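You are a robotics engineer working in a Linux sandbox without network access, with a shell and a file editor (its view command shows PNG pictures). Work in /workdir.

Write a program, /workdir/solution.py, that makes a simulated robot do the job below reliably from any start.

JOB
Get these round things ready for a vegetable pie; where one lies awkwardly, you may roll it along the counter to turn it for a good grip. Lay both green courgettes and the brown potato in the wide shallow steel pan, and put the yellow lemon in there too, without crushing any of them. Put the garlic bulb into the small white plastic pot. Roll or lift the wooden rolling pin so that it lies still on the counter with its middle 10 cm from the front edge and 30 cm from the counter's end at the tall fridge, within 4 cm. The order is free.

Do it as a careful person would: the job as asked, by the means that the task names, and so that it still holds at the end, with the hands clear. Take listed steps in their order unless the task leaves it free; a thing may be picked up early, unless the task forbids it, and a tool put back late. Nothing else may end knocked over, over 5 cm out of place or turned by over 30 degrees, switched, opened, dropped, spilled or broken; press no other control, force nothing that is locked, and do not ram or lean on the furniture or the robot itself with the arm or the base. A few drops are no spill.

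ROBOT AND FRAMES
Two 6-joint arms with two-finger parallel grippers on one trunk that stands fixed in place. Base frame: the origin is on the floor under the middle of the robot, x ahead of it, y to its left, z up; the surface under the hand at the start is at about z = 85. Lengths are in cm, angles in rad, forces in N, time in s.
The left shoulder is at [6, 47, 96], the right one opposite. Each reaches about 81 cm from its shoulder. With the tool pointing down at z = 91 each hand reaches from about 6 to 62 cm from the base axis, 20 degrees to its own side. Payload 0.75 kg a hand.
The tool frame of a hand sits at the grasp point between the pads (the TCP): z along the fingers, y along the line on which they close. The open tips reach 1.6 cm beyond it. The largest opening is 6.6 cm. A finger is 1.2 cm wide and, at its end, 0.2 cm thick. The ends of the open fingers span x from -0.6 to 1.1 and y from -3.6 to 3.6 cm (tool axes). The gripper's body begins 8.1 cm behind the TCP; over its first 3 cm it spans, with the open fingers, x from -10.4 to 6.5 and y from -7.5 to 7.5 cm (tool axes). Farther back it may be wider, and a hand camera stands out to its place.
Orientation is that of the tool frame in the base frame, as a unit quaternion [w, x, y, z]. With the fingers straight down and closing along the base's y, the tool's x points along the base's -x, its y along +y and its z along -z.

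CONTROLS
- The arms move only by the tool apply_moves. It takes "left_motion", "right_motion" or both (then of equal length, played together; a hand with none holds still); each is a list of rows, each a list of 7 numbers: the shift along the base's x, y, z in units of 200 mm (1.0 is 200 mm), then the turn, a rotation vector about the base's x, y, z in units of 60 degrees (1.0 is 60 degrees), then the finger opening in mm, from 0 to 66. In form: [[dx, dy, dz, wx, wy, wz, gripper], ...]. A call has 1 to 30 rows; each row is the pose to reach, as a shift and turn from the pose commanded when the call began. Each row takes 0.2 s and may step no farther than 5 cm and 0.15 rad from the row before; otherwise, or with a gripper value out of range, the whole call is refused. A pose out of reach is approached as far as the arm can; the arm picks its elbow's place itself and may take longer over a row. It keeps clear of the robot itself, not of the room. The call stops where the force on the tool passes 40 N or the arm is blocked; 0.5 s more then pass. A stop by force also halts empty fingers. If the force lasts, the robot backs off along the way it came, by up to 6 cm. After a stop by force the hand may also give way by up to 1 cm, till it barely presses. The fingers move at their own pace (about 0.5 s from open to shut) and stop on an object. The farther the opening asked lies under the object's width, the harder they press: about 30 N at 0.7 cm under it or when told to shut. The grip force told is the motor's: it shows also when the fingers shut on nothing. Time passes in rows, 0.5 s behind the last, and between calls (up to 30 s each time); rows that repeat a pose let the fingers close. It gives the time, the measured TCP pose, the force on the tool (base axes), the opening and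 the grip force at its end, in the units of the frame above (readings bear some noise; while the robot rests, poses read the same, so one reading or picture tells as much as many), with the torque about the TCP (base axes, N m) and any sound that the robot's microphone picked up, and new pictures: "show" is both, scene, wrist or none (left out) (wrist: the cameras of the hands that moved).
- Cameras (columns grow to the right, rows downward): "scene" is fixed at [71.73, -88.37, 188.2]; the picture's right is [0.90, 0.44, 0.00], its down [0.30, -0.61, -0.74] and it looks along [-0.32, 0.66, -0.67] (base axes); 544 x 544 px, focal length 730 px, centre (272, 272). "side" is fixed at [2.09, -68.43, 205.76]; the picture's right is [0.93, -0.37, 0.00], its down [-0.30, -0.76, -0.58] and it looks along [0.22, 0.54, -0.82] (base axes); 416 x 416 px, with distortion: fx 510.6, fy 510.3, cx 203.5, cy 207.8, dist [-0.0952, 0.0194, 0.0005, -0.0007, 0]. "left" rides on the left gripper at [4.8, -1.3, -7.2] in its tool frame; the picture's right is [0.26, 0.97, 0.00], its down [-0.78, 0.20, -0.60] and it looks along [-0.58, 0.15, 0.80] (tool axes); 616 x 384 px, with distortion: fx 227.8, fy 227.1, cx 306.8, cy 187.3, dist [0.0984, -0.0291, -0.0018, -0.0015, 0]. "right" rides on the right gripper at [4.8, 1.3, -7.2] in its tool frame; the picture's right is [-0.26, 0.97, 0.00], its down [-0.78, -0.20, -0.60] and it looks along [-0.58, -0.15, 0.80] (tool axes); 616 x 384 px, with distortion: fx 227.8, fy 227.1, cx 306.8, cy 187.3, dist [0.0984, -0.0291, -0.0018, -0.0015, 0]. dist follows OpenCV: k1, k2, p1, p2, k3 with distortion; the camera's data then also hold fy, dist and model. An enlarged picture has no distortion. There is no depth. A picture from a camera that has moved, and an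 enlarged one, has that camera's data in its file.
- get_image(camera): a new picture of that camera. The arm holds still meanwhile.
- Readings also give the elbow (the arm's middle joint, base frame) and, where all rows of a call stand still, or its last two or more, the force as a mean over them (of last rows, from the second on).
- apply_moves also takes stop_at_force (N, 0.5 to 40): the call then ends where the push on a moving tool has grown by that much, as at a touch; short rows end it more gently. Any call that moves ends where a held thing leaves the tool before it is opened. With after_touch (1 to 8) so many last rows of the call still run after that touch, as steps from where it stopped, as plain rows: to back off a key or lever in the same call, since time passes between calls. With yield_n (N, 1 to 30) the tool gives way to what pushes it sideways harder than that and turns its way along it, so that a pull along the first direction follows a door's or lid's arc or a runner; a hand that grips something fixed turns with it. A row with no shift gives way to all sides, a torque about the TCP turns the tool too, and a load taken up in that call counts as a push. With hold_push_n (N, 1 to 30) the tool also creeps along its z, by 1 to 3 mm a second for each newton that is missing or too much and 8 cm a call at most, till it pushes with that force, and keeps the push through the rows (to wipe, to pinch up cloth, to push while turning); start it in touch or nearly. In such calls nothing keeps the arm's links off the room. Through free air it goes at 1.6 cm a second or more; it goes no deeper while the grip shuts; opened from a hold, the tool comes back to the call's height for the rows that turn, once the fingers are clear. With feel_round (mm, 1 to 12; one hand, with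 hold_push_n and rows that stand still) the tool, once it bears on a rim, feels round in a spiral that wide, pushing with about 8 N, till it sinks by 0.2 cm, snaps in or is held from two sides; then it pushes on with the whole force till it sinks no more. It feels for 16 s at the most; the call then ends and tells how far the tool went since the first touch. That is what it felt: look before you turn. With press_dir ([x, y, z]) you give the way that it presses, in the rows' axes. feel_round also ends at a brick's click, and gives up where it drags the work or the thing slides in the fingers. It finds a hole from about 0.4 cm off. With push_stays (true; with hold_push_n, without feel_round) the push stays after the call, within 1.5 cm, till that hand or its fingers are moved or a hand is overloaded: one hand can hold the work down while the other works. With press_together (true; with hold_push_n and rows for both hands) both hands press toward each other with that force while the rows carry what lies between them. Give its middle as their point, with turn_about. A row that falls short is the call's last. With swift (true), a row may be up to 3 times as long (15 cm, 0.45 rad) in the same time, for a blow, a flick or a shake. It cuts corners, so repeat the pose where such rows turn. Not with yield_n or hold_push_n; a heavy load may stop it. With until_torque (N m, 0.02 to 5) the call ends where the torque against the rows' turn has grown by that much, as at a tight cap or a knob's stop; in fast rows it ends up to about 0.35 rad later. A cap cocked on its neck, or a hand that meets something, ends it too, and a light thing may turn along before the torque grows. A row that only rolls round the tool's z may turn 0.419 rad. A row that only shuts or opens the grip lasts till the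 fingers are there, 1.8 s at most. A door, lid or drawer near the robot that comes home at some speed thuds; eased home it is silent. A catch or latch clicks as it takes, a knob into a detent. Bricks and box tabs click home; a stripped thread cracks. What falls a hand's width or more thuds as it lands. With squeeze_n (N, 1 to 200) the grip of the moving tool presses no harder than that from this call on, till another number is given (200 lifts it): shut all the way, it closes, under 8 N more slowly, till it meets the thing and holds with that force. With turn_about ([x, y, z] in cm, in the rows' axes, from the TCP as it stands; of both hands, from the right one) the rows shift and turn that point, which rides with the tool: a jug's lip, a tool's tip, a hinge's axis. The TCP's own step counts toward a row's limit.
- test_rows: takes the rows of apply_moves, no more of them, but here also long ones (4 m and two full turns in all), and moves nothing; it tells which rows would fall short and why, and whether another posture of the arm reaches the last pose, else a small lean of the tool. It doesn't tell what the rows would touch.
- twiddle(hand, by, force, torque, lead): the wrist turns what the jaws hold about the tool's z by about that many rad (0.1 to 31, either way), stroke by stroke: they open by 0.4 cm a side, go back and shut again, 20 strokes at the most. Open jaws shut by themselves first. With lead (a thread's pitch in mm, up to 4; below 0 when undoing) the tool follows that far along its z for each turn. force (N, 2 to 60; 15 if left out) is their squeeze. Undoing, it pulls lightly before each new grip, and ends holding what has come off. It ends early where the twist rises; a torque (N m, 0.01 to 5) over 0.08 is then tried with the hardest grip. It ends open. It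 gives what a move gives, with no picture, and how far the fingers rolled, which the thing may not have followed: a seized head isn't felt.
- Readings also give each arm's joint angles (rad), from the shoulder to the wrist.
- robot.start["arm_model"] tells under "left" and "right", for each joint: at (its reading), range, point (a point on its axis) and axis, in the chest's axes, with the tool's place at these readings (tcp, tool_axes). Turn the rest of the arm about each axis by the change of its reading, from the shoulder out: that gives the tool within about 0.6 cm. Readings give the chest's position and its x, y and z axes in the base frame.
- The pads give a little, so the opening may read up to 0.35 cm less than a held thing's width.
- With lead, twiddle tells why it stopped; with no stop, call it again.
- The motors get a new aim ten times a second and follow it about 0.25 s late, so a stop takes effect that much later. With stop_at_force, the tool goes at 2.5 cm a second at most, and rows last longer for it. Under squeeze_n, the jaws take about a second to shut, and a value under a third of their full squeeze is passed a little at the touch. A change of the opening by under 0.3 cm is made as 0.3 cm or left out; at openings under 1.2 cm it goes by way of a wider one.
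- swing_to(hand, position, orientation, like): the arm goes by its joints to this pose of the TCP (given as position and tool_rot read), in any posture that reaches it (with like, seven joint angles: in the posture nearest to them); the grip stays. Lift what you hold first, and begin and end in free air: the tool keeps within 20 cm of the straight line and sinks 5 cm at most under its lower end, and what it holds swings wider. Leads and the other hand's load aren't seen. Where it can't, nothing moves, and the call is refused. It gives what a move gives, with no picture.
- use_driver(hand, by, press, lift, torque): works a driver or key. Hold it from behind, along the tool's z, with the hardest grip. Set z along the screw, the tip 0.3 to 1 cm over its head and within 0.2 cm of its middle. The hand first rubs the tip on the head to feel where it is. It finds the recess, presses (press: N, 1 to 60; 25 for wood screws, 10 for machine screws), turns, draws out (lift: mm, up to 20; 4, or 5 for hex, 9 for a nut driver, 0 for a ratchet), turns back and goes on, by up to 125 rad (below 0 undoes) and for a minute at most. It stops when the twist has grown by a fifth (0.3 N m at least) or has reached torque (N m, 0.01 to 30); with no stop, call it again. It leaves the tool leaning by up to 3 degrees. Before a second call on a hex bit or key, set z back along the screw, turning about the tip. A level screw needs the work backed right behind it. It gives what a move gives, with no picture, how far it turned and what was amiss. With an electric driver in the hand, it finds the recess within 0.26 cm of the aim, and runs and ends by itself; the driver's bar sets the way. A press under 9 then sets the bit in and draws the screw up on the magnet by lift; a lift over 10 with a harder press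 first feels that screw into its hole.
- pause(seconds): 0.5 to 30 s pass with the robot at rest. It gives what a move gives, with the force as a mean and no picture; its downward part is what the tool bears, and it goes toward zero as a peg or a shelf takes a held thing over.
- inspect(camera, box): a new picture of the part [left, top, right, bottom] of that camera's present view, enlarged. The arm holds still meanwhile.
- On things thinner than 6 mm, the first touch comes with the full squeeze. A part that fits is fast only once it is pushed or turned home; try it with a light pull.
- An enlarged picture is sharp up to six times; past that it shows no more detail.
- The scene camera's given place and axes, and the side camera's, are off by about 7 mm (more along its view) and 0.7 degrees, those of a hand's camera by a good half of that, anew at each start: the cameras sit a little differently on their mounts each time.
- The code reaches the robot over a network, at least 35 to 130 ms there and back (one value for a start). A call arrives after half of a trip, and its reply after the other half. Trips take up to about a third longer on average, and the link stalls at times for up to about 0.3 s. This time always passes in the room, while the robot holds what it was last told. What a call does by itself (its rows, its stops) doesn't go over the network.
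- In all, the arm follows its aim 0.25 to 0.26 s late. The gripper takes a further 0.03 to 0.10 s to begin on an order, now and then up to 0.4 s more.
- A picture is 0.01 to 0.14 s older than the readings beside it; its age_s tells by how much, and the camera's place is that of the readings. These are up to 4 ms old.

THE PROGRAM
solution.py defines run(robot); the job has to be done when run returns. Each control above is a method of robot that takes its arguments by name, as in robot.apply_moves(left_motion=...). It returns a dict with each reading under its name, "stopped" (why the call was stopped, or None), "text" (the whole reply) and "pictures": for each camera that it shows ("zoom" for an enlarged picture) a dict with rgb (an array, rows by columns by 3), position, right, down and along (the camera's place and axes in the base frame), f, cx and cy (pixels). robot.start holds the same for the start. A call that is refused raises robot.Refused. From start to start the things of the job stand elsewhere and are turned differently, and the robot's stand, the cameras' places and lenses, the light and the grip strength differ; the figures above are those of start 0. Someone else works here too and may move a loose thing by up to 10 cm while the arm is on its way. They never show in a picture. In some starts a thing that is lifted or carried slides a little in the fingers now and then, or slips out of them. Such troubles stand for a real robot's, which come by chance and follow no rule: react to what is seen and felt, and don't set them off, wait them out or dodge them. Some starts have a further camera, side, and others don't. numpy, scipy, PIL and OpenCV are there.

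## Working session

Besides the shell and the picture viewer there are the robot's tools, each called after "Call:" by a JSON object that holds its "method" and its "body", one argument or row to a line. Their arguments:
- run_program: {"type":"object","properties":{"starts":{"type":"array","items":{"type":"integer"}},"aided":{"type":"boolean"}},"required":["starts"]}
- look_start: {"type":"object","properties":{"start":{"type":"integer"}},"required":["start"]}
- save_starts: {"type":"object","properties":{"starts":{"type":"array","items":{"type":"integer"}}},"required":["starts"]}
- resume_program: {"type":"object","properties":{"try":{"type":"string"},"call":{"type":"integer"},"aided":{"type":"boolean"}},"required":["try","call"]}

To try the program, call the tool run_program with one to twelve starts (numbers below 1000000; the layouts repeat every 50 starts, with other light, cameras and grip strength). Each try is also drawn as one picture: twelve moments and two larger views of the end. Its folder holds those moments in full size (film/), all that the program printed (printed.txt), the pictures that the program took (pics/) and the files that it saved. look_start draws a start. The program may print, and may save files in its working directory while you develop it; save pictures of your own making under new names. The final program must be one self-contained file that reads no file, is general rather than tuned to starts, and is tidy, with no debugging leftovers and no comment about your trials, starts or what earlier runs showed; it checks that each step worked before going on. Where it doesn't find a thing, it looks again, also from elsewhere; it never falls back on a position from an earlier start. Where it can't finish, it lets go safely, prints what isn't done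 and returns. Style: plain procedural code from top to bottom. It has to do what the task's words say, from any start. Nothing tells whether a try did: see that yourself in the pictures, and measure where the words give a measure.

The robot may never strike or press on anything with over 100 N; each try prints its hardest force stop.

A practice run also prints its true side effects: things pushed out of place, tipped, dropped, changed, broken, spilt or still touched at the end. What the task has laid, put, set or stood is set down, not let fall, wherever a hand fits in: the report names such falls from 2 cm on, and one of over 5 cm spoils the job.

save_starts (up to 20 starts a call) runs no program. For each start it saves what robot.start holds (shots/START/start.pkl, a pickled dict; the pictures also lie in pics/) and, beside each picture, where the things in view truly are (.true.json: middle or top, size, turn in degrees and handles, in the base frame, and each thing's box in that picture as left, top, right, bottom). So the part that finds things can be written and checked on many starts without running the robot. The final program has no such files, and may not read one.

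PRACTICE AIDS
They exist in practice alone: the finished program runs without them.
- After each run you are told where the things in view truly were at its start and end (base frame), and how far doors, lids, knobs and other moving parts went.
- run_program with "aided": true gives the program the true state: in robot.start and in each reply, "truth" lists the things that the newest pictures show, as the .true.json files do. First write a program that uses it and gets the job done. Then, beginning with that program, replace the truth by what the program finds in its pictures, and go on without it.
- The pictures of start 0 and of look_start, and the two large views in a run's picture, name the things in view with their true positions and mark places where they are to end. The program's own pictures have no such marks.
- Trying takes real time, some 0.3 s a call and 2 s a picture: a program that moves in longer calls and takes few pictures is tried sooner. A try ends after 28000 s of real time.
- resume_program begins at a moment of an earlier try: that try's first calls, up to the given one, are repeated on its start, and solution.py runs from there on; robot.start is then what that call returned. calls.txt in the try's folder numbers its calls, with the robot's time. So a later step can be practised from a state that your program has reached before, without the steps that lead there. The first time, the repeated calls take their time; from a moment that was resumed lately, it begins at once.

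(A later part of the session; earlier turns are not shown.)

```bash
cd /workdir/dev && cat p_3_plan.py p_4_move.py
```

```text
# ---------------------------------------------------------------- planning

def pose_rotation(poses):
    return Rotation.from_euler("ZXY", poses[..., 3:]) * DOWN


def azimuth(hand, places):
    return np.arctan2(places[..., 1] - SHOULDERS[hand][1], places[..., 0] - SHOULDERS[hand][0])


def stretch(hand, positions, pointing):
    """Distance from the shoulder to the wrist, and the wrist's bend."""
    wrist = positions - WRIST * pointing - SHOULDERS[hand]
    far = np.linalg.norm(wrist, axis=-1)
    slope = (np.arcsin(wrist[..., 2] / far) - np.arccos(np.minimum(far / ARM, 1)))[..., None]
    forearm = np.cos(slope) * unit(wrist * [1, 1, 0]) + np.sin(slope) * UP
    return far, np.arccos(np.clip((forearm * pointing).sum(-1), -1, 1))


def strain(far, bend):
    """Cost of having the wrist so far from the shoulder and so bent."""
    cost = 2.5 * np.exp(np.minimum(far - REACH, 0) / 1.1) + np.maximum(23 - far, 0) / 2 + 10 * np.maximum(0.6 - bend, 0)
    return np.where((far < REACH) & (bend < WRIST_BEND), cost, NEVER)


def others_than(name, things):
    return [(KIND_OF[other], spot) for other, spot in things.items() if other != name]


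def hand_points(opening):
    """Points on the outside of the fingers and of the gripper's body, in tool axes."""
    points = []
    for side in (-1, 1):
        for height in (0, 1.2, 2.4, 3.6, 4.8, 6.4):
            taper = min(height, 4.8)
            points += [(x, side * (opening / 2 + 0.15 + 0.47 * taper), TIP - height)
                       for x in (-0.3 - 0.19 * taper, 0.8 + 0.21 * taper)]
        points += [(2.6, side * (opening / 2 + 2.4), -3.9), (2.2, side * 7.5, -8.1), (-2.2, side * 7.5, -8.1),
                   (3, side * 3.5, -8.1), (6.3, side * 2, -7.8), (4.6, side * 2, -6.6), (-10.4, side * 3, -8.1),
                   (-6, side * 3, -8.1)]
    return np.array(points)


def girth(kind, along):
    """Radius of a thing at a distance from its middle."""
    return np.where(np.abs(along) > 14, 1.2, KINDS[kind]["radius"])


def beads(kind, spots):
    """Middles and radii of balls that fill a thing at each of the spots."""
    core = KINDS[kind]["half"] - KINDS[kind]["radius"] + 1.4 * (kind == "rolling pin")
    along = np.linspace(-core, core, 1 + int(np.ceil(core / 1.4)) + (core > 0))
    return spots[..., None, :3] + along[:, None] * heading(spots[..., None, 3]), girth(kind, 1.15 * along)


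def clearance(kind, spot, points, inside=False):
    """How far points stay from a thing and from all that is under it; inside: from the pan's walls."""
    if kind in ("pan", "pot"):
        rise, rounding = points[..., 2] - spot[2] - 0.3, 0
        if kind == "pot":
            level = np.linalg.norm(points[..., :2] - spot[:2], axis=-1) - POT_RADIUS - 0.1
        else:
            level = np.where(inside, 0.2 * np.minimum(rise, 0) - pan_distance(spot, points),
                             pan_distance(spot, points, 0) - 0.3) - 0.55
    else:
        x, y, rise = np.moveaxis(points - spot[..., :3], -1, 0)
        cos, sin = np.cos(spot[..., 3]), np.sin(spot[..., 3])
        along = x * cos + y * sin
        rounding = girth(kind, along)
        level = np.hypot(np.maximum(np.abs(along) + rounding - KINDS[kind]["half"], 0), y * cos - x * sin)
    return np.hypot(np.maximum(level, 0), np.maximum(rise, 0)) + np.minimum(np.maximum(level, rise), 0) - rounding


def tightness(gap):
    """Cost of passing something by this gap."""
    return 3 * np.exp(-np.maximum(gap, -1) / 0.5) + 10 * np.maximum(-1 - gap, 0)


def crowding(points, radii, others):
    """Cost of rows of balls, each row being one piece that comes down among the other things."""
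    cost = np.zeros(len(points))
    for kind, spot in others:
        inside = kind == "pan" and pan_distance(spot, points[:, :1]) < 0
        gap = (clearance(kind, spot, points, inside) - radii).min(1)
        cost += tightness(gap + LEEWAY * (kind in VEGETABLES))
    return cost


def holding_poses(kind, spots, angles, opening, offset=None):
    """Poses with the given angles that hold a thing at the spots, and how far each is raised to spare the tips.

    offset is the place of the thing's middle in tool axes."""
    axes = pose_rotation(np.c_[np.zeros_like(angles), angles]).as_matrix()
    if offset is None:
        offset = [0.25, 0, KINDS[kind]["grip"] - KINDS[kind]["height"]]
    positions = spots[:, :3] - axes @ offset
    lowest = positions[:, 2] + (axes[:, 2] @ hand_points(opening).T).min(1)
    raised = np.maximum(spots[:, 2] - KINDS[kind]["height"] + 0.5 - lowest, 0)
    return np.c_[positions + raised[:, None] * UP, angles], axes, raised


def holds(kind, spots, hand, others):
    """For each spot and each of PITCHES, the cost and the pose of the hand's best hold on a thing there.

    The rolling pin, being heavy, counts as a centimetre farther out."""
    opening = 2 * KINDS[kind]["radius"] + 1
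    tilts = grid(PITCHES, ROLLS, [0, np.pi])
    each, tilt = np.repeat(spots, len(tilts), 0), np.tile(tilts, (len(spots), 1))
    angles = np.c_[each[:, 3] + tilt[:, 2], tilt[:, 1], tilt[:, 0]]
    poses, axes, raised = holding_poses(kind, each, angles, opening)
    twist = np.abs(wrap(poses[:, 3] - azimuth(hand, poses)))
    far, bend = stretch(hand, poses[:, :3], axes[:, :, 2])
    cost = (strain(far + (kind == "rolling pin"), bend) + 2 * raised ** 2
            + 3 * poses[:, 5] ** 2 + 8 * poses[:, 4] ** 2 + 3 * np.maximum(twist - 1.6, 0) ** 2)
    usable = (twist < 2.3) & (cost < NEVER)
    points = poses[usable, None, :3] + hand_points(opening) @ axes[usable].transpose(0, 2, 1)
    cost[usable] += crowding(points, 0, others)
    cost = np.where(usable, cost, NEVER).reshape(len(spots), len(PITCHES), -1)
    best = cost.argmin(2)[..., None, None]
    return cost.min(2), np.take_along_axis(poses.reshape(*cost.shape, 6), best, 2)[:, :, 0]


def picks(kind, spot, hand, others):
    """For each of PITCHES, the cost and the pose of the hand's best grasp on a thing where it lies."""
    turns = np.arange(0, np.pi, np.pi / 12) if kind == "garlic" else np.zeros(1)
    cost, poses = holds(kind, spot + turns[:, None] * [0, 0, 0, 1], hand, others)
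    return cost.min(0), poses[cost.argmin(0), np.arange(len(PITCHES))]


def repitching(kind):
    """Cost of taking a thing up at one pitch and setting it down at another."""
    lever = KINDS[kind]["half"] - KINDS[kind]["radius"] + 0.8
    return (lever * (PITCHES[:, None] - PITCHES)) ** 2


def routes(kind, spot, ends, end_costs, others):
    """The cost of bringing a thing to each of the ends in one go, with the hand and its two poses for it."""
    found = []
    for hand in HANDS:
        pick_costs, pick_poses = picks(kind, spot, hand, others)
        costs, poses = end_costs[hand]
        total = (pick_costs[:, None] + repitching(kind) + costs[:, None]).reshape(len(ends), -1)
        first, second = np.divmod(total.argmin(1), len(PITCHES))
        found.append((total.min(1), pick_poses[first], poses[np.arange(len(ends)), second]))
    side = (found[1][0] < found[0][0]).astype(int)
    return (side, *(np.array(column)[side, np.arange(len(ends))] for column in zip(*found)))


def placings(kind, spots, others, extra=0):
    """For each hand, the costs and poses of setting a thing down at the spots."""
    room = crowding(*beads(kind, spots), others) + extra
    table = {}
    for hand in HANDS:
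        costs, poses = np.full((len(spots), len(PITCHES)), NEVER), np.zeros((len(spots), len(PITCHES), 6))
        tried = (room < 25) & (np.linalg.norm(spots[:, :2] - SHOULDERS[hand][:2], axis=1) < 73)
        if tried.any():
            costs[tried], poses[tried] = holds(kind, spots[tried], hand, others)
        table[hand] = (costs + room[:, None], poses)
    return table


def pan_spots(kind, pan, step):
    """Spots all over the floor of the pan."""
    x, y, yaw = grid(np.arange(-11, 11.1, step), np.arange(-8, 8.1, step),
                     np.arange(0, np.pi, np.pi / (12 if kind == "courgette" else 6))).T
    places = pan[:3] + x[:, None] * heading(pan[3]) + y[:, None] * heading(pan[3] + np.pi / 2)
    spots = np.c_[places[:, :2], resting_height(kind, places, pan), pan[3] + yaw]
    return spots[crowding(*beads(kind, spots), [("pan", pan)]) < 3]


def share_pan(names, things):
    """A spot in the pan for each named vegetable, so that all have room; those in it stay unless they block it."""
    pan = things["pan"]
    tables, options = {}, []
    for name in names:
        kind, spot = KIND_OF[name], things[name]
        if kind not in tables:
            spots = pan_spots(kind, pan, 1.0 if kind == "courgette" else 1.33)
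            tables[kind] = spots, placings(kind, spots, [("pan", pan)])
        spots, table = tables[kind]
        _, cost, _, poses = routes(kind, spot, spots, table, [("pan", pan)])
        for costs, held in table.values():
            relayed = costs.min(1) + RELAY + 3 < cost
            cost[relayed] = costs.min(1)[relayed] + RELAY + 3
            poses[relayed] = held[relayed, costs.argmin(1)[relayed]]
        kept = np.argsort(cost + np.random.default_rng(0).uniform(0, 4, len(cost)))[:400]
        tips = hand_points(2 * KINDS[kind]["radius"] + 1).reshape(2, -1, 3)[:, [2, 3, 6, 7]].reshape(-1, 3)
        fingers = poses[kept, None, :3] + tips @ pose_rotation(poses[kept]).as_matrix().transpose(0, 2, 1)
        spots, cost = spots[kept], cost[kept]
        if pan_distance(pan, spot) < 0:
            spots, cost = np.vstack([spot, spots]), np.r_[0, cost + 2 * RELAY]
            fingers = np.vstack([fingers[:1] + 50 * UP, fingers])
        options.append((kind, spots, cost, fingers))
    clash = {}
    for i, (kind, spots, _, fingers) in enumerate(options):
        middles, radii = beads(kind, spots)
        points = np.hstack([middles, fingers]).astype(np.float32)
        radii = np.r_[radii, np.zeros(fingers.shape[1])].astype(np.float32)
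        for j, (other, places, _, _) in enumerate(options):
            if i != j:
                gaps = clearance(other, places[:, None, None].astype(np.float32), points) - radii
                clash[i, j] = tightness(gaps.min(2) + LEEWAY)
                if pan_distance(pan, things[names[i]]) < 0 and pan_distance(pan, things[names[j]]) < 0:
                    clash[i, j][0, 0] = 0
    clash = {(i, j): np.maximum(clash[i, j], clash[j, i].T) for i, j in clash}
    order = range(len(options))
    choice = [np.random.default_rng(i).integers(len(options[i][2]), size=800) for i in order]
    for i in 4 * list(order):
        choice[i] = (options[i][2] + sum(clash[i, j][choice[j]] for j in order if j != i)).argmin(1)
    total = sum(options[i][2][choice[i]] + sum(clash[i, j][choice[j], choice[i]] for j in range(i)) for i in order)
    return {name: options[i][1][choice[i][total.argmin()]] for i, name in enumerate(names)}


def pose_in_pot(pot, angles, opening):
    """Poses with the fingertips as deep in the pot as leaves them room to let go."""
    dip = np.clip(6.9 - opening, 1.4, 2.6)
    tips = pose_rotation(np.r_["-1", np.zeros_like(angles), angles]).apply([0.25, 0, TIP - dip])
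    return np.r_["-1", pot[:3] - tips, angles]


def pot_placings(pot):
    """For each hand, the costs and poses that put the fingertips just inside the pot."""
    table = {}
    for hand in HANDS:
        pitches = np.linspace(-0.7, 0, 15)
        angles = np.c_[np.full(len(pitches), azimuth(hand, pot)), 0 * pitches, pitches]
        poses = pose_in_pot(pot, angles, 2 * KINDS["garlic"]["radius"])
        costs = strain(*stretch(hand, poses[:, :3], pose_rotation(poses).apply(UP))) + 5 * pitches ** 2
        nearest = np.abs(PITCHES - pitches[costs.argmin()]).argmin()
        table[hand] = (np.where(np.arange(len(PITCHES)) == nearest, costs.min(), NEVER)[None],
                       np.tile(poses[costs.argmin()], (1, len(PITCHES), 1)))
    return table


def pin_goal(corner):
    return corner[:3] + 10 * heading(corner[3]) - 30 * heading(corner[3] + np.pi / 2)


def is_done(name, things, corner):
    spot = things[name]
    if name == "rolling pin":
        return apart(spot, pin_goal(corner)) < 2.3
    if name == "garlic":
        return "pot" in things and apart(spot, things["pot"]) < 3.5
    return pan_distance(things["pan"], spot) < 0


def counter_spots(kind, corner, pan):
    """Spots on the front part of the counter where a thing may be put down for a while."""
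    x, y, yaw = grid(corner[0] + np.arange(6, 32, 2), np.arange(-24, 25, 2), np.arange(0, np.pi, np.pi / 12)).T
    spots = np.c_[x, y, np.full(len(x), TOP + KINDS[kind]["height"]), yaw]
    middles = beads(kind, spots)[0]
    overhang = 7 * (kind == "rolling pin")
    return spots[(middles[..., 0].min(1) > corner[0] + 5 - overhang) & (middles[..., 0].max(1) < corner[0] + 36)
                 & (middles[..., 1].max(1) < corner[1] - 6) & (pan_distance(pan, spots) > 0)]


def end_placings(name, things, corner, shares):
    """The spots where a thing may end, and for each hand the costs and poses of setting it down there."""
    kind, others = KIND_OF[name], others_than(name, things)
    if name == "garlic":
        return things["pot"][None], pot_placings(things["pot"])
    if name in FOR_PAN:
        return shares[name][None], placings(kind, shares[name][None], others)
    x, y, turn = grid(np.arange(-1.5, 1.6, 0.5), [-1, 0, 1], np.arange(-0.6, 0.61, 0.1)).T
    ends = np.c_[pin_goal(corner)[:2] + np.c_[x, y], 0 * x + TOP + KINDS[kind]["height"], corner[3] + np.pi / 2 + turn]
    return ends, placings(kind, ends, others, 0.6 * (x ** 2 + y ** 2) + 4 * turn ** 2)


def transfer(name, spots, table, things, waiting, failures):
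    """The cheapest way to take a thing to one of the spots in one go, leaving room round the waiting things."""
    kind = KIND_OF[name]
    table = {hand: (costs + 2 * max(failures[name, hand] - 1, 0), poses) for hand, (costs, poses) in table.items()}
    sides, costs, grasps, releases = routes(kind, things[name], spots, table, others_than(name, things))
    middles, radii = beads(kind, spots)
    for other in waiting:
        if other != name and name != "garlic":
            gap = (clearance(KIND_OF[other], things[other], middles) - radii).min(1)
            costs = costs + 1.5 * np.maximum(4 - gap, 0) * (pan_distance(things["pan"], spots) > 0)
    best = costs.argmin()
    return dict(name=name, cost=costs[best], hand=HANDS[sides[best]], grasp=grasps[best], release=releases[best],
                spot=spots[best])


def best_transfer(names, things, corner, shares, waiting, failures):
    """The cheapest step that takes one of the named things to its place, or to where a hand can take it on."""
    steps = [transfer(name, *end_placings(name, things, corner, shares), things, waiting, failures) for name in names]
    for name in names if min(step["cost"] for step in steps) > EASY else ():
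        kind = KIND_OF[name]
        spots = counter_spots(kind, corner, things["pan"])
        if name in FOR_PAN:
            spots = np.vstack([spots, pan_spots(kind, things["pan"], 2)])
        table = placings(kind, spots, others_than(name, things))
        settled = {other: spot for other, spot in things.items() if other not in waiting}
        final = end_placings(name, settled, corner, shares)[1]
        onward = np.min([(table[hand][0][:, :, None] + repitching(kind) + final[hand][0].min(0)).min((1, 2))
                         for hand in HANDS], 0)
        table = {hand: (costs + onward[:, None] + RELAY, poses) for hand, (costs, poses) in table.items()}
        steps.append(transfer(name, spots, table, things, waiting, failures))
    return min(steps, key=lambda step: step["cost"])


def next_transfer(names, things, corner, failures):
    """The best next step for the named things, or None. The rolling pin comes last, unless it is in the way."""
    vegetables = [name for name in names if name in FOR_PAN]
    shares = {} if all(is_done(name, things, corner) for name in vegetables) else share_pan(vegetables, things)
    waiting = [name for name in names if name != "rolling pin" and
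               (not is_done(name, things, corner) or not np.array_equal(shares.get(name, things[name]), things[name]))]
    if not waiting:
        if "rolling pin" not in names or is_done("rolling pin", things, corner):
            return None
        return best_transfer(["rolling pin"], things, corner, shares, waiting, failures)
    step = best_transfer(waiting, things, corner, shares, waiting, failures)
    if step["cost"] > EASY and "rolling pin" in names:
        without_pin = {name: spot for name, spot in things.items() if name != "rolling pin"}
        if best_transfer(waiting, without_pin, corner, shares, waiting, failures)["cost"] < step["cost"] - 2:
            aside = best_transfer(["rolling pin"], things, corner, shares, waiting, failures)
            if aside["cost"] < step["cost"] + 3 and apart(aside["spot"], things["rolling pin"]) > 2:
                return aside
    return step


# ---------------------------------------------------------------- moving the arms

def hand_pose(job, hand):
    return np.r_[job.reading[hand + "_position"], (tool_rotation(job.reading, hand) * DOWN.inv()).as_euler("ZXY")]


def wrist_of(hand, pose):
    """From the shoulder to the wrist."""
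    return pose[:3] + pose_rotation(pose).apply([0, 0, -WRIST]) - SHOULDERS[hand]


def within(hand, pose, reach):
    """The pose, drawn in level toward the shoulder till the wrist is no farther from it than reach."""
    wrist = wrist_of(hand, pose)
    excess = np.linalg.norm(wrist[:2]) - np.sqrt(max(reach ** 2 - wrist[2] ** 2, 0))
    return np.r_[pose[:2] - unit(wrist[:2]) * max(excess, 0), pose[2:]]


def reachable(hand, pose):
    """The pose, drawn in toward the shoulder till the arm can take it."""
    for reach in np.arange(ARM - 0.2, 45, -0.1):
        nearer = within(hand, pose, reach)
        if stretch(hand, nearer[:3], pose_rotation(nearer).apply(UP))[1] < WRIST_BEND:
            break
    return nearer


def lifted(hand, pose, rise):
    """The pose straight above, or on an arc about the shoulder where the arm is nearly straight."""
    reach = max(np.linalg.norm(wrist_of(hand, pose)), EASY_REACH - 0.5) + 0.08 * rise
    return within(hand, pose + [0, 0, rise, 0, 0, 0], min(reach, ARM - 0.7))


def backed_off(hand, pose, rise):
    """The pose drawn back along the fingers."""
    back = np.r_[pose[:3] + pose_rotation(pose).apply([0, 0, -rise / np.cos(pose[5])]), pose[3:]]
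    return within(hand, back, max(np.linalg.norm(wrist_of(hand, pose)), EASY_REACH))


def arm_angles(hand, pose):
    """The upper arm's rise and the elbow's bend."""
    wrist = wrist_of(hand, pose)
    bend = 2 * np.arccos(min(np.linalg.norm(wrist) / ARM, 1))
    return np.arcsin(unit(wrist)[2]) + bend / 2, bend


def wrist_at(bearing, rise, bend):
    """From the shoulder to the wrist, at these angles of the arm."""
    slope = np.asarray(rise - bend / 2)[..., None]
    return ARM * np.cos(bend / 2)[..., None] * (np.cos(slope) * heading(bearing) + np.sin(slope) * UP)


def arch(hand, pose):
    """Two poses by which to get out to a pose at which the arm is nearly straight, or none if it is not.

    Going straight out or in there, the friction of shoulder and elbow adds up to a reading that stops the arm;
    over this arch the two joints turn against each other."""
    wrist = wrist_of(hand, pose)
    if np.linalg.norm(wrist) < EASY_REACH + 0.3:
        return []
    foot = within(hand, pose, EASY_REACH)
    top = wrist_at(np.arctan2(wrist[1], wrist[0]), arm_angles(hand, foot)[0] + 0.025, arm_angles(hand, pose)[1] - 0.05)
    return [foot, np.r_[pose[:3] + top - wrist, pose[3:]]]


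def swing(hand, start, end, step):
    """Poses a row apart, after start up to end, that turn each joint one way only and start and stop softly."""
    joints = []
    for pose in (start, end):
        bearing = azimuth(hand, wrist_of(hand, pose) + SHOULDERS[hand])
        joints.append(np.r_[bearing, arm_angles(hand, pose), wrap(pose[3] - bearing), pose[4:]])
    for count in range(2, 200):
        speeds = np.minimum(np.minimum(np.arange(1, count + 1), np.arange(count, 0, -1)), 3)
        rows = joints[0] + (joints[1] - joints[0]) * np.r_[0, np.cumsum(speeds)][:, None] / speeds.sum()
        poses = np.c_[SHOULDERS[hand] + wrist_at(*rows.T[:3]), rows[:, 0] + rows[:, 3], rows[:, 4:]]
        turns = pose_rotation(poses)
        poses[:, :3] += turns.apply([0, 0, WRIST])
        if (np.linalg.norm(np.diff(poses[:, :3], axis=0), axis=1).max() < step
                and (turns[1:] * turns[:-1].inv()).magnitude().max() < min(0.05 * step, 0.14)):
            break
    return poses[1:]


def play(job, hand, waypoints, step, show="none"):
    """Commands a hand through the waypoints. False if it was stopped or did not get there."""
    waypoints = [reachable(hand, pose) for pose in waypoints]
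    poses = np.array([reachable(hand, pose) for start, end in zip([job.aim[hand]] + waypoints, waypoints)
                      for pose in swing(hand, start, end, step)])
    for first in range(0, len(poses), 22):
        part, aim = poses[first:first + 22], job.aim[hand]
        turns = (pose_rotation(part) * pose_rotation(aim).inv()).as_rotvec()
        rows = np.c_[(part[:, :3] - aim[:3]) / 20, turns / np.radians(60), np.full(len(part), 10 * job.opening[hand])]
        try:
            job.reading = job.robot.apply_moves(**{hand + "_motion": rows.tolist()},
                                                show=show if first + 22 >= len(poses) else "none")
        except job.robot.Refused:
            return False
        if job.reading["stopped"] or "out of reach" in job.reading["text"]:
            job.aim[hand] = hand_pose(job, hand)
            return False
        job.aim[hand] = part[-1]
    return True


def travel(job, hand, pose, step=4.0, show="none"):
    """Moves a hand through free air to a pose, with further tries if it is stopped."""
    for slower in (1, 0.6, 0.4):
        if play(job, hand, arch(hand, job.aim[hand])[::-1] + arch(hand, pose) + [pose], slower * step, show):
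            return True
        if job.opening[hand] == 0 and job.reading[hand + "_opening"] < 2:
            break
    return False


def creep(job, hand, pose, step=1.0, show="none"):
    """Moves a hand a short way to a pose, making up for how far it now lies off its command."""
    miss = pose - hand_pose(job, hand)
    return play(job, hand, [job.aim[hand] + np.r_[miss[:3], wrap(miss[3:])]], step, show)


def come_down(job, hand, pose, raised):
    """Comes down to a pose in short steps, till it is there or bears on something. Gives the height that is left.

    raised(hand, pose, rise) is the way down."""
    stops = pushes = 0
    for _ in range(10):
        left = hand_pose(job, hand)[2] - pose[2]
        rise = max([0] + [rise for rise in (7, 4.5, 2.7, 1.2) if rise < left - 0.5])
        stops += not creep(job, hand, raised(hand, pose, rise))
        pushes += rise == 0
        left = hand_pose(job, hand)[2] - pose[2]
        bears = job.reading[hand + "_contact_force"][2] > TOUCH and left > rise + 0.3
        if left < 0.4 * max(pushes, 1) or stops > 1 or bears:
            break
    return left


def rise_to(job, hand, height, show="none"):
    """Takes a hand up to a height, unless it is there already."""
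    for _ in range(3):
        aim = job.aim[hand]
        if aim[2] > height - 0.5 or play(job, hand, [lifted(hand, aim, height - aim[2])], 1.5, show):
            return True
    return False


def set_fingers(job, hand, opening, **options):
    job.opening[hand] = float(np.clip(opening, 0, WIDEST))
    rows = [[0] * 6 + [10 * job.opening[hand]]] * 3
    job.reading = job.robot.apply_moves(**{hand + "_motion": rows}, show="none", **options)


def park(job, hand):
    """Takes an empty hand up and back to where it hides nothing from the scene camera."""
    side = np.sign(SHOULDERS[hand][1])
    rise_to(job, hand, CLEAR)
    job.opening[hand] = WIDEST
    travel(job, hand, np.array([7, 26 * side, 112, -side * np.pi / 2, 0, 0]))
    job.aim[hand] = hand_pose(job, hand)
```

```bash
cd /workdir/dev && cat p_5_look.py p_6_act.py
```

```text
# ---------------------------------------------------------------- looking

def zoom(job, middle, half):
    """An enlarged scene picture of what lies within half of a point."""
    scene = job.robot.start["pictures"]["scene"]
    size = np.array(scene["rgb"].shape[1::-1])
    reach = min(half * scene["f"] / ((middle - scene["position"]) @ scene["along"]), size.min() / 2 - 1)
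    centre = np.clip(project(scene, middle), reach, size - reach)
    box = np.r_[centre - reach, centre + reach].astype(int).tolist()
    return job.robot.inspect(camera="scene", box=box)["pictures"]["zoom"]


def calibrate(job):
    """Finds how the cameras sit on their mounts, from where they show the fingertips."""
    eye, sightings = job.robot.start["pictures"]["scene"]["position"], []
    for hand in HANDS:
        side, readings, seen = np.sign(SHOULDERS[hand][1]), [job.robot.start], 0
        for x, y in ((44, 22), (36, 8), (34, 28), (50, 32)):
            place = np.array([x, side * y, CLEAR + 2])
            bearing = azimuth(hand, place)
            yaw = bearing + np.clip(wrap(np.arctan2(place[1] - eye[1], x - eye[0]) - bearing), -1.9, 1.9)
            if seen == 2 or not travel(job, hand, np.r_[place, yaw, 0, 0], show="wrist"):
                continue
            readings.append(job.reading)
            first = zoom(job, place, 11)
            set_fingers(job, hand, 0)
            shut, second = job.reading, zoom(job, place, 11)
            set_fingers(job, hand, WIDEST)
            pixel = fingertip_pixel(hand, readings[-1], shut, first, second)
            if pixel is not None:
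                sightings.append((second, fingertips(shut, hand), pixel))
                seen += 1
        job.mount[hand] = mount_error(readings, hand)
        park(job, hand)
    job.scene_error = scene_error(sightings)


def scene_view(job):
    return make_view(adjusted(job.robot.get_image(camera="scene")["pictures"]["scene"], *job.scene_error))


def hand_view(job, hand):
    """The view of a hand's camera in the last reply, or a new one."""
    picture = job.reading["pictures"].get(hand) or job.robot.get_image(camera=hand)["pictures"][hand]
    picture = adjusted(picture, tool_rotation(job.reading, hand).apply(job.mount[hand]))
    return make_view(picture, painted(picture, finger_shape(job.reading, hand, 7, 0.12)))


def views_from_above(job, hands):
    """Takes the hands over the counter in turn, and yields their views."""
    for hand in hands:
        side = np.sign(SHOULDERS[hand][1])
        for x, y in ((24, 42), (44, 42), (44, 18), (24, 14)):
            place = np.array([x, side * y, TOP + 20])
            if travel(job, hand, np.r_[place, azimuth(hand, place) / 2, 0, -0.1], show="wrist"):
                yield hand_view(job, hand)
        park(job, hand)


def best_fit(job, name, view):
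    """The score and the spot of a thing's best fit on the counter; if it was seen before, near there."""
    kind, last = KIND_OF[name], job.things.get(name)
    front, end = np.median(job.fronts or [(15, 0)], 0)[0], np.median(job.ends or [70])
    box = np.array([front + 0.5, front + 55, -65, end]) + (kind == "pan") * np.array([10, 0, 0, -12])
    if last is not None:
        box = np.clip(last[[0, 0, 1, 1]] + [-14, 14, -14, 14], box[[0, 0, 2, 2]], box[[1, 1, 3, 3]])
    known = others_than(name, job.things)
    fits = sightings(view, kind, box, dict(known).get("pan"), known, [] if last is None else [last])
    fits = [(score + 0.12 * (last is not None and apart(spot, last) < 2.5)
             - 0.25 * sum(apart(spot, empty) < 2.5 for empty in job.not_at[name]), spot) for score, spot in fits]
    return max(fits, key=lambda fit: fit[0], default=(0, None))


def search(job, name, score, spot):
    """Looks by the hands' cameras for a thing of which the scene camera has at best a doubtful fit."""
    for view in views_from_above(job, HANDS[::-1] if name == "lemon" else HANDS):
        score, spot = max((score, spot), best_fit(job, name, view), key=lambda fit: fit[0])
        if score > 0.75:
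            break
    for hand in HANDS:
        park(job, hand)
    if score > KINDS[KIND_OF[name]]["sure"] - 0.12:
        job.things[name] = spot


def note_edges(job, view, end_too=True):
    """Measures the counter's edges once more. Its corner, whose yaw points into it, goes by all measures."""
    known = others_than(None, job.things)
    line = find_front(view, known) if known else None
    job.fronts += [] if line is None else [line]
    if job.fronts and end_too:
        front, yaw = np.median(job.fronts, 0)
        end = find_end(view, known, front, yaw)
        job.ends += [] if end is None else [end]
        if job.ends:
            job.corner = np.r_[front * heading(yaw) + np.median(job.ends) * heading(yaw + np.pi / 2) + TOP * UP, yaw]


def survey(job):
    """Brings the things' spots up to date, with the hands out of the way.

    What a hand's camera checks anyway, on taking it and setting it down, keeps its spot if it does not show well."""
    view = scene_view(job)
    for name in job.lost:
        job.things.pop(name, None)
    job.lost.clear()
    in_pot = "garlic" in job.things and is_done("garlic", job.things, job.corner)
    for name in NAMES:
        if name == "garlic" and in_pot and "pot" in job.things:
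            job.things[name][:2] = job.things["pot"][:2]
            continue
        (score, spot), last = best_fit(job, name, view), job.things.get(name)
        if score > KINDS[KIND_OF[name]]["sure"]:
            if name in ("potato", "lemon") and last is not None and apart(spot, last) < 2.5:
                spot[3] = last[3]
            job.things[name] = spot
        elif (last is None or name in ("rolling pin", "pot")) and job.searches[name] < 3:
            job.searches[name] += 1
            job.things.pop(name, None)
            search(job, name, score, spot)
        if name in ("pan", "lemon") and job.corner is None:
            # The edges tell what comes next from the floor and the fridge, which look much like it.
            note_edges(job, view, end_too=name == "lemon")
    note_edges(job, view)
    if job.corner is None:
        for view in views_from_above(job, ["left"]):
            note_edges(job, view)


def look_closely(job, name, hand):
    """Corrects a thing's spot by a hand's camera. False if it is not seen.

    That camera sees only one end of a long thing, so it cannot tell well how far along its length it lies."""
    score, spot = best_fit(job, name, hand_view(job, hand))
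    if score < 0.5:
        return False
    along = (spot - job.things[name])[:3] @ heading(spot[3])
    if KIND_OF[name] in LONG and abs(along) < 5:
        spot[:3] -= along * heading(spot[3])
    job.things[name] = spot
    return True


def has_moved(job, name, spot, leeway):
    """Whether the scene camera shows that a thing has left the spot; if so, it notes the new one."""
    score, seen = best_fit(job, name, scene_view(job))
    moved = score > KINDS[KIND_OF[name]]["sure"] and apart(seen, spot) > leeway
    if moved:
        job.things[name] = seen
    return moved


# ---------------------------------------------------------------- taking and setting down

def is_holding(job, hand, kind):
    return job.opening[hand] == 0 and job.reading[hand + "_opening"] > 2 * KINDS[kind]["radius"] - 1.5


def pitch_of(pose):
    return np.abs(PITCHES - pose[5]).argmin()


def pose_on(kind, spot, like, opening, offset=None):
    """The pose that holds a thing at the spot, with the tilt of a planned pose."""
    angles = like[3:] + [0 if kind == "garlic" else wrap(spot[3] - like[3], np.pi), 0, 0]
    return holding_poses(kind, spot[None], angles[None], opening, offset)[0][0]


def roomy_opening(pose, width, others):
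    """The widest opening of the fingers round a thing at which they stay clear of the others."""
    for opening in np.linspace(WIDEST, min(width + 1, WIDEST), 4):
        if crowding(pose[:3] + pose_rotation(pose).apply(hand_points(opening))[None], 0, others)[0] < 0.5:
            break
    return opening


def is_in_place(job, name, hand, expected):
    """Whether a hand's camera shows a thing about where it was expected."""
    seen = look_closely(job, name, hand)
    if seen and apart(job.things[name], expected) < 3.5 + 2 * job.failures[name, hand]:
        return True
    job.not_at[name].append(expected)
    if not seen:
        job.lost.add(name)
    return False


def take(job, name, hand, grasp):
    """Comes down on a thing, checking on the way where it is, and grips it. True if it is held."""
    kind, others, expected = KIND_OF[name], others_than(name, job.things), job.things[name]
    if not (travel(job, hand, backed_off(hand, grasp, 12.5), show="wrist") and is_in_place(job, name, hand, expected)):
        return False
    if kind != "garlic" and abs(wrap(job.things[name][3] - expected[3], np.pi)) > 0.2:
        planned = picks(kind, expected, hand, others)[0][pitch_of(grasp)]
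        costs, poses = picks(kind, np.r_[expected[:3], job.things[name][3]], hand, others)
        cost, grasp = costs[pitch_of(grasp)], poses[pitch_of(grasp)]
        if cost > planned + 2 + 2 * job.failures[name, hand] or not travel(job, hand, backed_off(hand, grasp, 12.5)):
            return False
    job.opening[hand] = roomy_opening(grasp, 2 * KINDS[kind]["radius"], others)
    grasp = pose_on(kind, job.things[name], grasp, job.opening[hand])
    if not creep(job, hand, backed_off(hand, grasp, 4.5), 2, "wrist"):
        return False
    if kind in LONG and has_moved(job, name, expected, 2.5 + 2 * job.failures[name, hand]):
        return False
    if not is_in_place(job, name, hand, job.things[name]) and not job.failures[name, hand]:
        return False
    if come_down(job, hand, pose_on(kind, job.things[name], grasp, job.opening[hand]), backed_off) > 1:
        return False
    opening = job.opening[hand]
    set_fingers(job, hand, 0, squeeze_n=KINDS[kind]["squeeze"])
    if is_holding(job, hand, kind):
        return True
    set_fingers(job, hand, opening)
    return False


def carrying_height(job, name, hand, end, offset):
    """The least of a few heights at which the hand and what it holds pass over all else on the way to end."""
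    start = hand_pose(job, hand)
    for height in (TOP + 8, TOP + 11, CLEAR, CLEAR + 2):
        poses = swing(hand, lifted(hand, start, height - start[2]), lifted(hand, end, height - end[2]), 2)
        axes = pose_rotation(poses).as_matrix()
        middles, radii = beads(KIND_OF[name], np.c_[poses[:, :3] + axes @ offset, poses[:, 3]])
        fingers = poses[:, None, :3] + hand_points(6) @ axes.transpose(0, 2, 1)
        points, radii = np.hstack([middles, fingers]), np.r_[radii, np.zeros(fingers.shape[1])]
        if all((clearance(kind, spot, points) - radii).min() > 4 for kind, spot in others_than(name, job.things)):
            break
    return height


def carry(job, name, hand, end, offset, raised=lifted):
    """Lifts the held thing and brings it over a pose. False if it is lost or the arm is stopped."""
    kind, height = KIND_OF[name], carrying_height(job, name, hand, end, offset)
    if not (rise_to(job, hand, height + 1) and is_holding(job, hand, kind)):
        return False
    sag = height - 1.5 - hand_pose(job, hand)[2]
    if sag > 0.5 and not rise_to(job, hand, job.aim[hand][2] + sag):
        return False
    return travel(job, hand, raised(hand, end, height - end[2]), 2.5) and is_holding(job, hand, kind)


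def withdraw(job, hand):
    """Takes the opened fingers straight up from a thing."""
    pose = hand_pose(job, hand)
    for rise in (1.2, 2.8):
        creep(job, hand, lifted(hand, pose, rise))
    rise_to(job, hand, pose[2] + 8, "wrist")


def let_go(job, name, hand, spot):
    """Lets go of a thing at a spot, and looks where it has come to lie."""
    width = job.reading[hand + "_opening"]
    set_fingers(job, hand, roomy_opening(hand_pose(job, hand), width, others_than(name, job.things)))
    withdraw(job, hand)
    job.things[name] = spot.copy()
    if not look_closely(job, name, hand):
        job.lost.add(name)


def set_down(job, name, hand, release, spot, offset):
    """Brings the held thing to a spot and lets go there. True if that went as planned."""
    release = pose_on(KIND_OF[name], spot, release, job.reading[hand + "_opening"] + 1, offset)
    if not carry(job, name, hand, release, offset):
        return False
    if pan_distance(job.things["pan"], spot) < 0 and has_moved(job, "pan", job.things["pan"], 2.5):
        return False
    if come_down(job, hand, release, lifted) > 2 or not is_holding(job, hand, KIND_OF[name]):
        return False
    let_go(job, name, hand, spot)
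    return True


def put_in_pot(job, hand, release, offset):
    """Lowers the held garlic into the pot as far as the fingers go, and lets go. True if that went as planned."""
    for _ in range(3):
        expected = job.things["pot"]
        if not carry(job, "garlic", hand, release, offset, backed_off):
            return False
        if not (look_closely(job, "pot", hand) or has_moved(job, "pot", expected, 2.5)):
            return False
        if apart(job.things["pot"], expected) < 2.5:
            break
        costs, poses = pot_placings(job.things["pot"])[hand]
        if costs.min() >= NEVER:
            return False
        release = poses[0, 0]
    width = job.reading[hand + "_opening"]
    release = pose_in_pot(job.things["pot"], release[3:], width)
    if come_down(job, hand, release, lifted) > 1.2:
        return False
    for rise in (0.6, 1.2, 1.8, 2.4):
        set_fingers(job, hand, width + 0.7)
        if job.reading[hand + "_opening"] > job.opening[hand] - 0.1:
            break
        # The fingers press on the pot's wall and would take the pot along.
        set_fingers(job, hand, 0)
        creep(job, hand, lifted(hand, release, rise))
    else:
        return False
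    withdraw(job, hand)
    job.things["garlic"] = np.r_[job.things["pot"][:2], TOP + KINDS["garlic"]["height"], 0]
    score, beside_pot = best_fit(job, "garlic", hand_view(job, hand))
    if score > 0.8:
        job.things["garlic"] = beside_pot
    return is_done("garlic", job.things, job.corner)


def set_aside(job, name, hand, grasp, offset):
    """Puts the held thing down on a free spot of the counter, or failing that right under the hand."""
    kind = KIND_OF[name]
    spots = np.vstack([job.things[name], counter_spots(kind, job.corner, job.things["pan"])])
    costs, poses = placings(kind, spots, others_than(name, job.things))[hand]
    costs = costs + repitching(kind)[pitch_of(grasp)] + 0.1 * np.linalg.norm(spots - spots[0], axis=1)[:, None]
    best, pitch = np.unravel_index(costs.argmin(), costs.shape)
    if not set_down(job, name, hand, poses[best, pitch], spots[best], offset) and is_holding(job, hand, kind):
        pose = hand_pose(job, hand)
        come_down(job, hand, np.r_[pose[:2], grasp[2], pose[3:]], lifted)
        let_go(job, name, hand, np.r_[pose[:2], spots[0, 2], pose[3]])


def do_transfer(job, name, hand, grasp, release, spot, cost):
    """Takes a thing to a spot; where that fails with the thing in hand, it is set aside. True if it got there."""
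    if cost >= NEVER:
        job.not_at[name].append(job.things[name])
        job.lost.add(name)
        return False
    if not take(job, name, hand, grasp):
        return False
    job.not_at[name].clear()
    job.lost.discard(name)
    grasp = hand_pose(job, hand)
    offset = pose_rotation(grasp).inv().apply(job.things[name][:3] - grasp[:3]) * [1, 0, 1]
    if name == "garlic" and apart(spot, job.things["pot"]) < 1:
        placed = put_in_pot(job, hand, release, offset)
    else:
        placed = set_down(job, name, hand, release, spot, offset)
    if is_holding(job, hand, KIND_OF[name]):
        set_aside(job, name, hand, grasp, offset)
    if job.opening[hand] == 0:
        job.lost.add(name)
    return placed


# ---------------------------------------------------------------- the job

def workable(job):
    """The things that have been found, have a place to go to and have not been given up."""
    if "pan" not in job.things or job.corner is None:
        return []
    return [name for name in MOVABLE if name in job.things and (name != "garlic" or "pot" in job.things)
            and job.tries[name] < 9]


def run(robot):
    job = SimpleNamespace(
        robot=robot, reading=robot.start, opening=dict.fromkeys(HANDS, WIDEST), aim={},
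        mount={}, scene_error=None,
        things={}, fronts=[], ends=[], corner=None,
        lost=set(), not_at={name: [] for name in NAMES}, searches=Counter(), tries=Counter(), failures=Counter())
    for hand in HANDS[::-1]:
        job.aim[hand] = hand_pose(job, hand)
        park(job, hand)
    calibrate(job)
    survey(job)

    settled = False
    for _ in range(40):
        step = next_transfer(workable(job), job.things, job.corner, job.failures)
        if step is None and settled:
            break
        settled = step is None
        if settled:
            job.reading = robot.pause(seconds=3)
        else:
            job.tries[step["name"]] += 1
            job.failures[step["name"], step["hand"]] += not do_transfer(job, **step)
            park(job, step["hand"])
        survey(job)

    missing = [name for name in NAMES if name not in job.things] + ["counter's corner"] * (job.corner is None)
    undone = [name for name in MOVABLE if name in missing or "pan" in missing or job.corner is None
              or not is_done(name, job.things, job.corner)]
    if missing:
        print("Not found:", ", ".join(missing))
    print("Not in place: " + ", ".join(undone) if undone else "All is in place.")
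```

```bash
cd /workdir/dev; cat tail_log.py; cat common.py; cat t_survey.py; cat t_log.py; cat t_fits.py; cat t_notes.py; ls ../runs | tail -30
```

```text
import pickle, time
class Spy:
    def __init__(s,r): s.want=None; s.r=r; s.log=[]; s.tag=''; s.start=r.start; s.Refused=r.Refused; s.T={}; s.keep('start',r.start,{})
    def keep(s,n,r,k):
        r=dict(r); r['tag']=s.tag; r['call']=n; r['args']=k; r['want']=getattr(s,'want',None)
        r['pictures']={c:dict(v,rgb=cv2.imencode('.jpg',v['rgb'],[cv2.IMWRITE_JPEG_QUALITY,98,cv2.IMWRITE_JPEG_SAMPLING_FACTOR,cv2.IMWRITE_JPEG_SAMPLING_FACTOR_444])[1]) for c,v in r.get('pictures',{}).items()}; s.log.append(r)
    def __getattr__(s,n):
        def f(**k):
            try: r=getattr(s.r,n)(**k)
            except s.r.Refused as e: print('REFUSED',len(s.log),str(e)[:80]); raise
            s.keep(n,r,k)
            if r.get('stopped'): print('STOP',len(s.log)-1,r['stopped'][:30],end='; ')
            if 'out of reach' in r.get('text',''): print('SHORT',len(s.log)-1,end='; ')
            return r
        return f
def _wanting(f):
    def g(job,hand,pose,*a,**k):
        job.robot.want=(hand,np.array(pose,float)); r=f(job,hand,pose,*a,**k); job.robot.want=None; return r
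    return g
creep,travel=_wanting(creep),_wanting(travel)
def _noting(f,say=None):
    def g(job,*a,**k):
        L=job.robot.log; n=len(L); before={m:v.copy() for m,v in job.things.items()}; r=f(job,*a,**k)
        args=[x for x in a if not isinstance(x,dict) and not callable(x)]
        L[-1].setdefault('notes',[]).append(dict(f=f.__name__,n=n,args=args,kw=k,result=r,before=before,things={m:v.copy() for m,v in job.things.items()},corner=job.corner,not_at={m:list(v) for m,v in job.not_at.items()},failures=dict(job.failures)))
        L[0]['cal']=(job.scene_error,job.mount)
        if say: print(say(args,k,r,len(L)-1),end='')
        return r
    return g
best_fit,survey,take,put_in_pot,set_down,come_down,look_closely=map(_noting,(best_fit,survey,take,put_in_pot,set_down,come_down,look_closely))
search=_noting(search,lambda a,k,r,i:f'SEARCH {a[0]}@{i} ')
set_aside=_noting(set_aside,lambda a,k,r,i:f'ASIDE@{i} ')
has_moved=_noting(has_moved,lambda a,k,r,i:f'MOVED {a[0]}@{i} '*bool(r))
is_in_place=_noting(is_in_place,lambda a,k,r,i:f'OFF@{i} '*(not r))
do_transfer=_noting(do_transfer,lambda a,k,r,i:f"{k['name'][:3]}:{k['hand'][0]}"+(' ' if r else f' FAIL@{i} '))
_run=run
def run(robot):
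    robot=Spy(robot)
    try: _run(robot)
    finally: pickle.dump(robot.log,open('log.pkl','wb'))
import json,pickle,glob,numpy as np,cv2
def load(i):
    d=pickle.load(open(f'/workdir/shots/{i}/start.pkl','rb'))
    seen={}
    for f in glob.glob(f'/workdir/shots/{i}/pics/*.true.json'):
        for t in json.load(open(f))['things']:
            seen[(t['name'],tuple(t.get('centre',t.get('top'))))]=t
    return d,list(seen.values())
from scipy.spatial.transform import Rotation as Rot
from mont import mont
def quat(q): return Rot.from_quat([q[1],q[2],q[3],q[0]])
def project(p,P):
    P=np.asarray(P,float)-p['position']
    z=P@p['along']; x=P@p['right']/z; y=P@p['down']/z
    if 'dist' in p:
        k1,k2,p1,p2,k3=p['dist']; r=x*x+y*y; g=1+k1*r+k2*r*r
        x,y=x*g+2*p1*x*y+p2*(r+2*x*x),y*g+p1*(r+2*y*y)+2*p2*x*y
    return np.stack([p['f']*x+p['cx'],p.get('fy',p['f'])*y+p['cy']],-1)
def ray(p,u,v): return p['along']+p['right']*(u-p['cx'])/p['f']+p['down']*(v-p['cy'])/p['f']
def corner(T):
    c=[t for t in T if t['name']=='cooled counter top'][0]; return np.array([c['top'][0]-41,c['top'][1]+95])
def flat(p,x0,x1,y0,y1,z,s):
    X,Y=np.meshgrid(np.arange(x0,x1,1/s),np.arange(y0,y1,1/s),indexing='ij')
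    u=project(p,np.stack([X,Y,X*0+z],-1)).astype(np.float32)-.5
    return cv2.remap(p['rgb'],u[...,0],u[...,1],cv2.INTER_LINEAR)
def loadlog(path):
    log=pickle.load(open(path,'rb'))
    for r in log:
        for p in r['pictures'].values():
            if p['rgb'].ndim<3: p['rgb']=cv2.imdecode(p['rgb'],1)
    return log
def tagged(log,tag): return [r for r in log if r['tag'].startswith(tag)]
from data import *
class Bot:
    def __init__(s,p): s.p=p
    def get_image(s,camera): return dict(pictures=dict(scene=s.p))
def cases(run):
    if run.startswith('s'):
        d,T=load(int(run[1:])); yield run,d['pictures']['scene'],spots(T),corner(T)
    else:
        for lab,P,O,c in surveys(run): yield lab,P[0],O,c
def one(run):
    out=[]
    for lab,p,O,c in cases(run):
        job=NS(robot=Bot(p),scene_error=(np.zeros(3),np.zeros(3)),things={},corner=None,fronts=[],ends=[],lost=set(),not_at={n:[] for n in S.NAMES},searches=S.Counter())
        srch=[]
        def search(job,name,score,spot):
            srch.append((name,round(float(score),2))); k=S.KIND_OF[name]
            job.things[name]=max(O[k],key=lambda t:min([S.apart(t,s) for s in job.things.values()]+[99]))
        S.search=search; S.views_from_above=lambda *a:[]
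        t0=time.time(); S.survey(job)
        bad={n:miss(S.KIND_OF[n],s,O) for n,s in job.things.items() if np.hypot(*miss(S.KIND_OF[n],s,O)[:2])>3}
        ce=np.r_[[f[0]-c[0] for f in job.fronts],np.subtract(job.ends,c[1])]
        if srch or bad or len(ce)<5 or np.abs(ce).max()>1.6: out.append(f'{lab} search {srch} bad {bad} edges {np.round(ce,1)} {time.time()-t0:.0f}s')
    return out
print('\n'.join(sum(pmap(one,R10+R03+[f's{i}' for i in range(20)]*('all' in sys.argv)),[])))
import sys; sys.path.insert(0,'/workdir/dev')
from common import *
import sol as S
from types import SimpleNamespace as NS
np.set_printoptions(precision=1,suppress=True,linewidth=200)
L=pickle.load(open(f'runs/{sys.argv[1]}/log.pkl','rb'))
for a in sys.argv[2:]:
  lo,hi=map(int,a.split('-'))
  for i in range(lo,min(hi+1,len(L))):
    r=L[i]
    if r['call']!='apply_moves': print(i,r['call'],r['tag']); continue
    h='left' if 'left_motion' in r['args'] else 'right'; p=S.hand_pose(NS(reading=r),h); rows=np.array(r['args'][h+'_motion'])
    far=S.stretch(h,p[:3],S.pose_rotation(p).apply([0,0,1]))[0]
    e=(p-r['want'][1]) if r['want'] is not None else None
    print(i,r['tag'][:6],h[0],len(rows),'d',rows[-1,:3]*20,'at',p[:3],np.degrees(p[3:]).round(),f'far {far:.1f}','err',*( (e[:3],np.degrees(S.wrap(e[3:]))) if e is not None else ''),'F',np.round(r[h+'_contact_force']),'op',r[h+'_opening'],r[h+'_finger_force'],'STOP' if r['stopped'] else 'SHORT' if 'out of reach' in r['text'] else '',r.get('sound','') or '')
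from data import *
L=raw(sys.argv[1]); ims=[]; labs=[]; names=sys.argv[3].split(',') if len(sys.argv)>3 else None
lo,hi=map(int,sys.argv[2].split('-'))
for i in range(lo,min(hi+1,len(L))):
    r=L[i]; first=True
    for n in r.get('notes',[]):
        if n['f']!='best_fit' or names and not any(a in n['args'][0] for a in names): continue
        name=n['args'][0]; kind=S.KIND_OF[name]; sc,sp=n['result']; cam=list(r['pictures'])[0]
        O=spots(r.get('truth',[])); print(i,cam,name,f'{sc:.2f}',sp,'was',n['before'].get(name),'true',O.get(kind))
        v=hview(L,i)[1] if cam!='scene' else S.adjusted(dec(r['pictures'][cam]),*L[0]['cal'][0])
        if first: im=v['rgb'][...,::-1].copy(); ims.append(im); labs.append(f'{i} {sc:.2f}'); first=False
        for s,c in((n['before'].get(name),(255,0,255)),(sp,(255,255,0))):
            if s is not None:
                for q in S.project(v,S.outline(kind,s,v['position'],60)[0]): cv2.circle(im,tuple(np.clip(q,-999,999).astype(int)),2 if cam!='scene' else 1,c,-1)
ims=[cv2.copyMakeBorder(im,0,0,0,0,0) if im.shape[1]==616 else cv2.copyMakeBorder(cv2.resize(im,(384,384)),0,0,0,232,0) for im in ims][:9]
mont(ims,'/workdir/dev/a.jpg',3,labs[:9],.75)
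from data import *
runs=sorted(os.path.basename(d) for p in sys.argv[1].split(',') for d in glob.glob(f'/workdir/runs/{p}*')); rows=[]; ims=[]; labs=[]
for run in runs:
    L=raw(run); last={}
    for i,r in enumerate(L):
        if r.get('truth'): O=spots(r['truth'])
        for n in r.get('notes',[]):
            if n['f']!='best_fit': continue
            name=n['args'][0]; kind=S.KIND_OF[name]; sc,sp=n['result']
            cam=[c for c in r['pictures']]; cam=cam[0] if cam else '?'
            where='scene' if cam=='scene' else 'hand'
            e=miss(kind,sp,O) if 'truth' in L[0] else np.zeros(3)
            if kind in S.LONG and sp is not None and e[0]<99: e[:2]=e[:2]@S.heading(sp[3])[:2],e[:2]@S.heading(sp[3]+np.pi/2)[:2]
            inv=name in n['before'] and kind not in S.VESSELS and 'pan' in n['before'] and name!='rolling pin' and S.is_done(name,n['before'],n['corner'])
            rows.append((where,kind,inv,sc,e,run,i))
            thr=S.KINDS[kind]['sure'] if where=='scene' else .5
            if sc<thr+.03 or np.abs(e[0])>(3.8 if kind in S.LONG and where=='hand' else 2.3) and e[0]<99 or 99>np.abs(e[1])>2.3:
                if len(ims)<60 and cam!='?':
                    v=hview(L,i)[1] if where=='hand' else S.adjusted(dec(r['pictures'][cam]),*L[0]['cal'][0])
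                    t=sp if sp is not None else n['before'].get(name)
                    if t is not None: ims.append(crop(v,kind,t)); labs.append(f'{run[9:]}/{i} {sc:.2f}')
                print(run[9:],i,where,name,'in'*int(inv),f'{sc:.2f}',e.round(1),end=' | ')
print()
for where in('scene','hand'):
    for kind in S.KINDS:
        for inv in(False,True):
            Q=[r for r in rows if r[:3]==(where,kind,inv)]; E=np.array([r[4] for r in Q if r[4][0]<99 and r[3]>.45])
            if len(E): print(where,kind,'in'*inv,len(Q),np.percentile([r[3] for r in Q],[0,10,50]),'rms',np.sqrt((E**2).mean(0)),'max',np.abs(E).max(0))
if ims: mont(ims,'/workdir/dev/a.jpg',12,labs)
009_start3
009_start4
009_start7
010_start53
010_start54
010_start55
010_start57
010_start60
010_start61
010_start63
010_start66
010_start67
010_start68
011_start50
011_start51
011_start52
011_start56
012_start51
012_start52
012_start56
012_start58
012_start59
013_start104
013_start110
013_start111
013_start112
013_start114
013_start115
013_start118
013_start119
```

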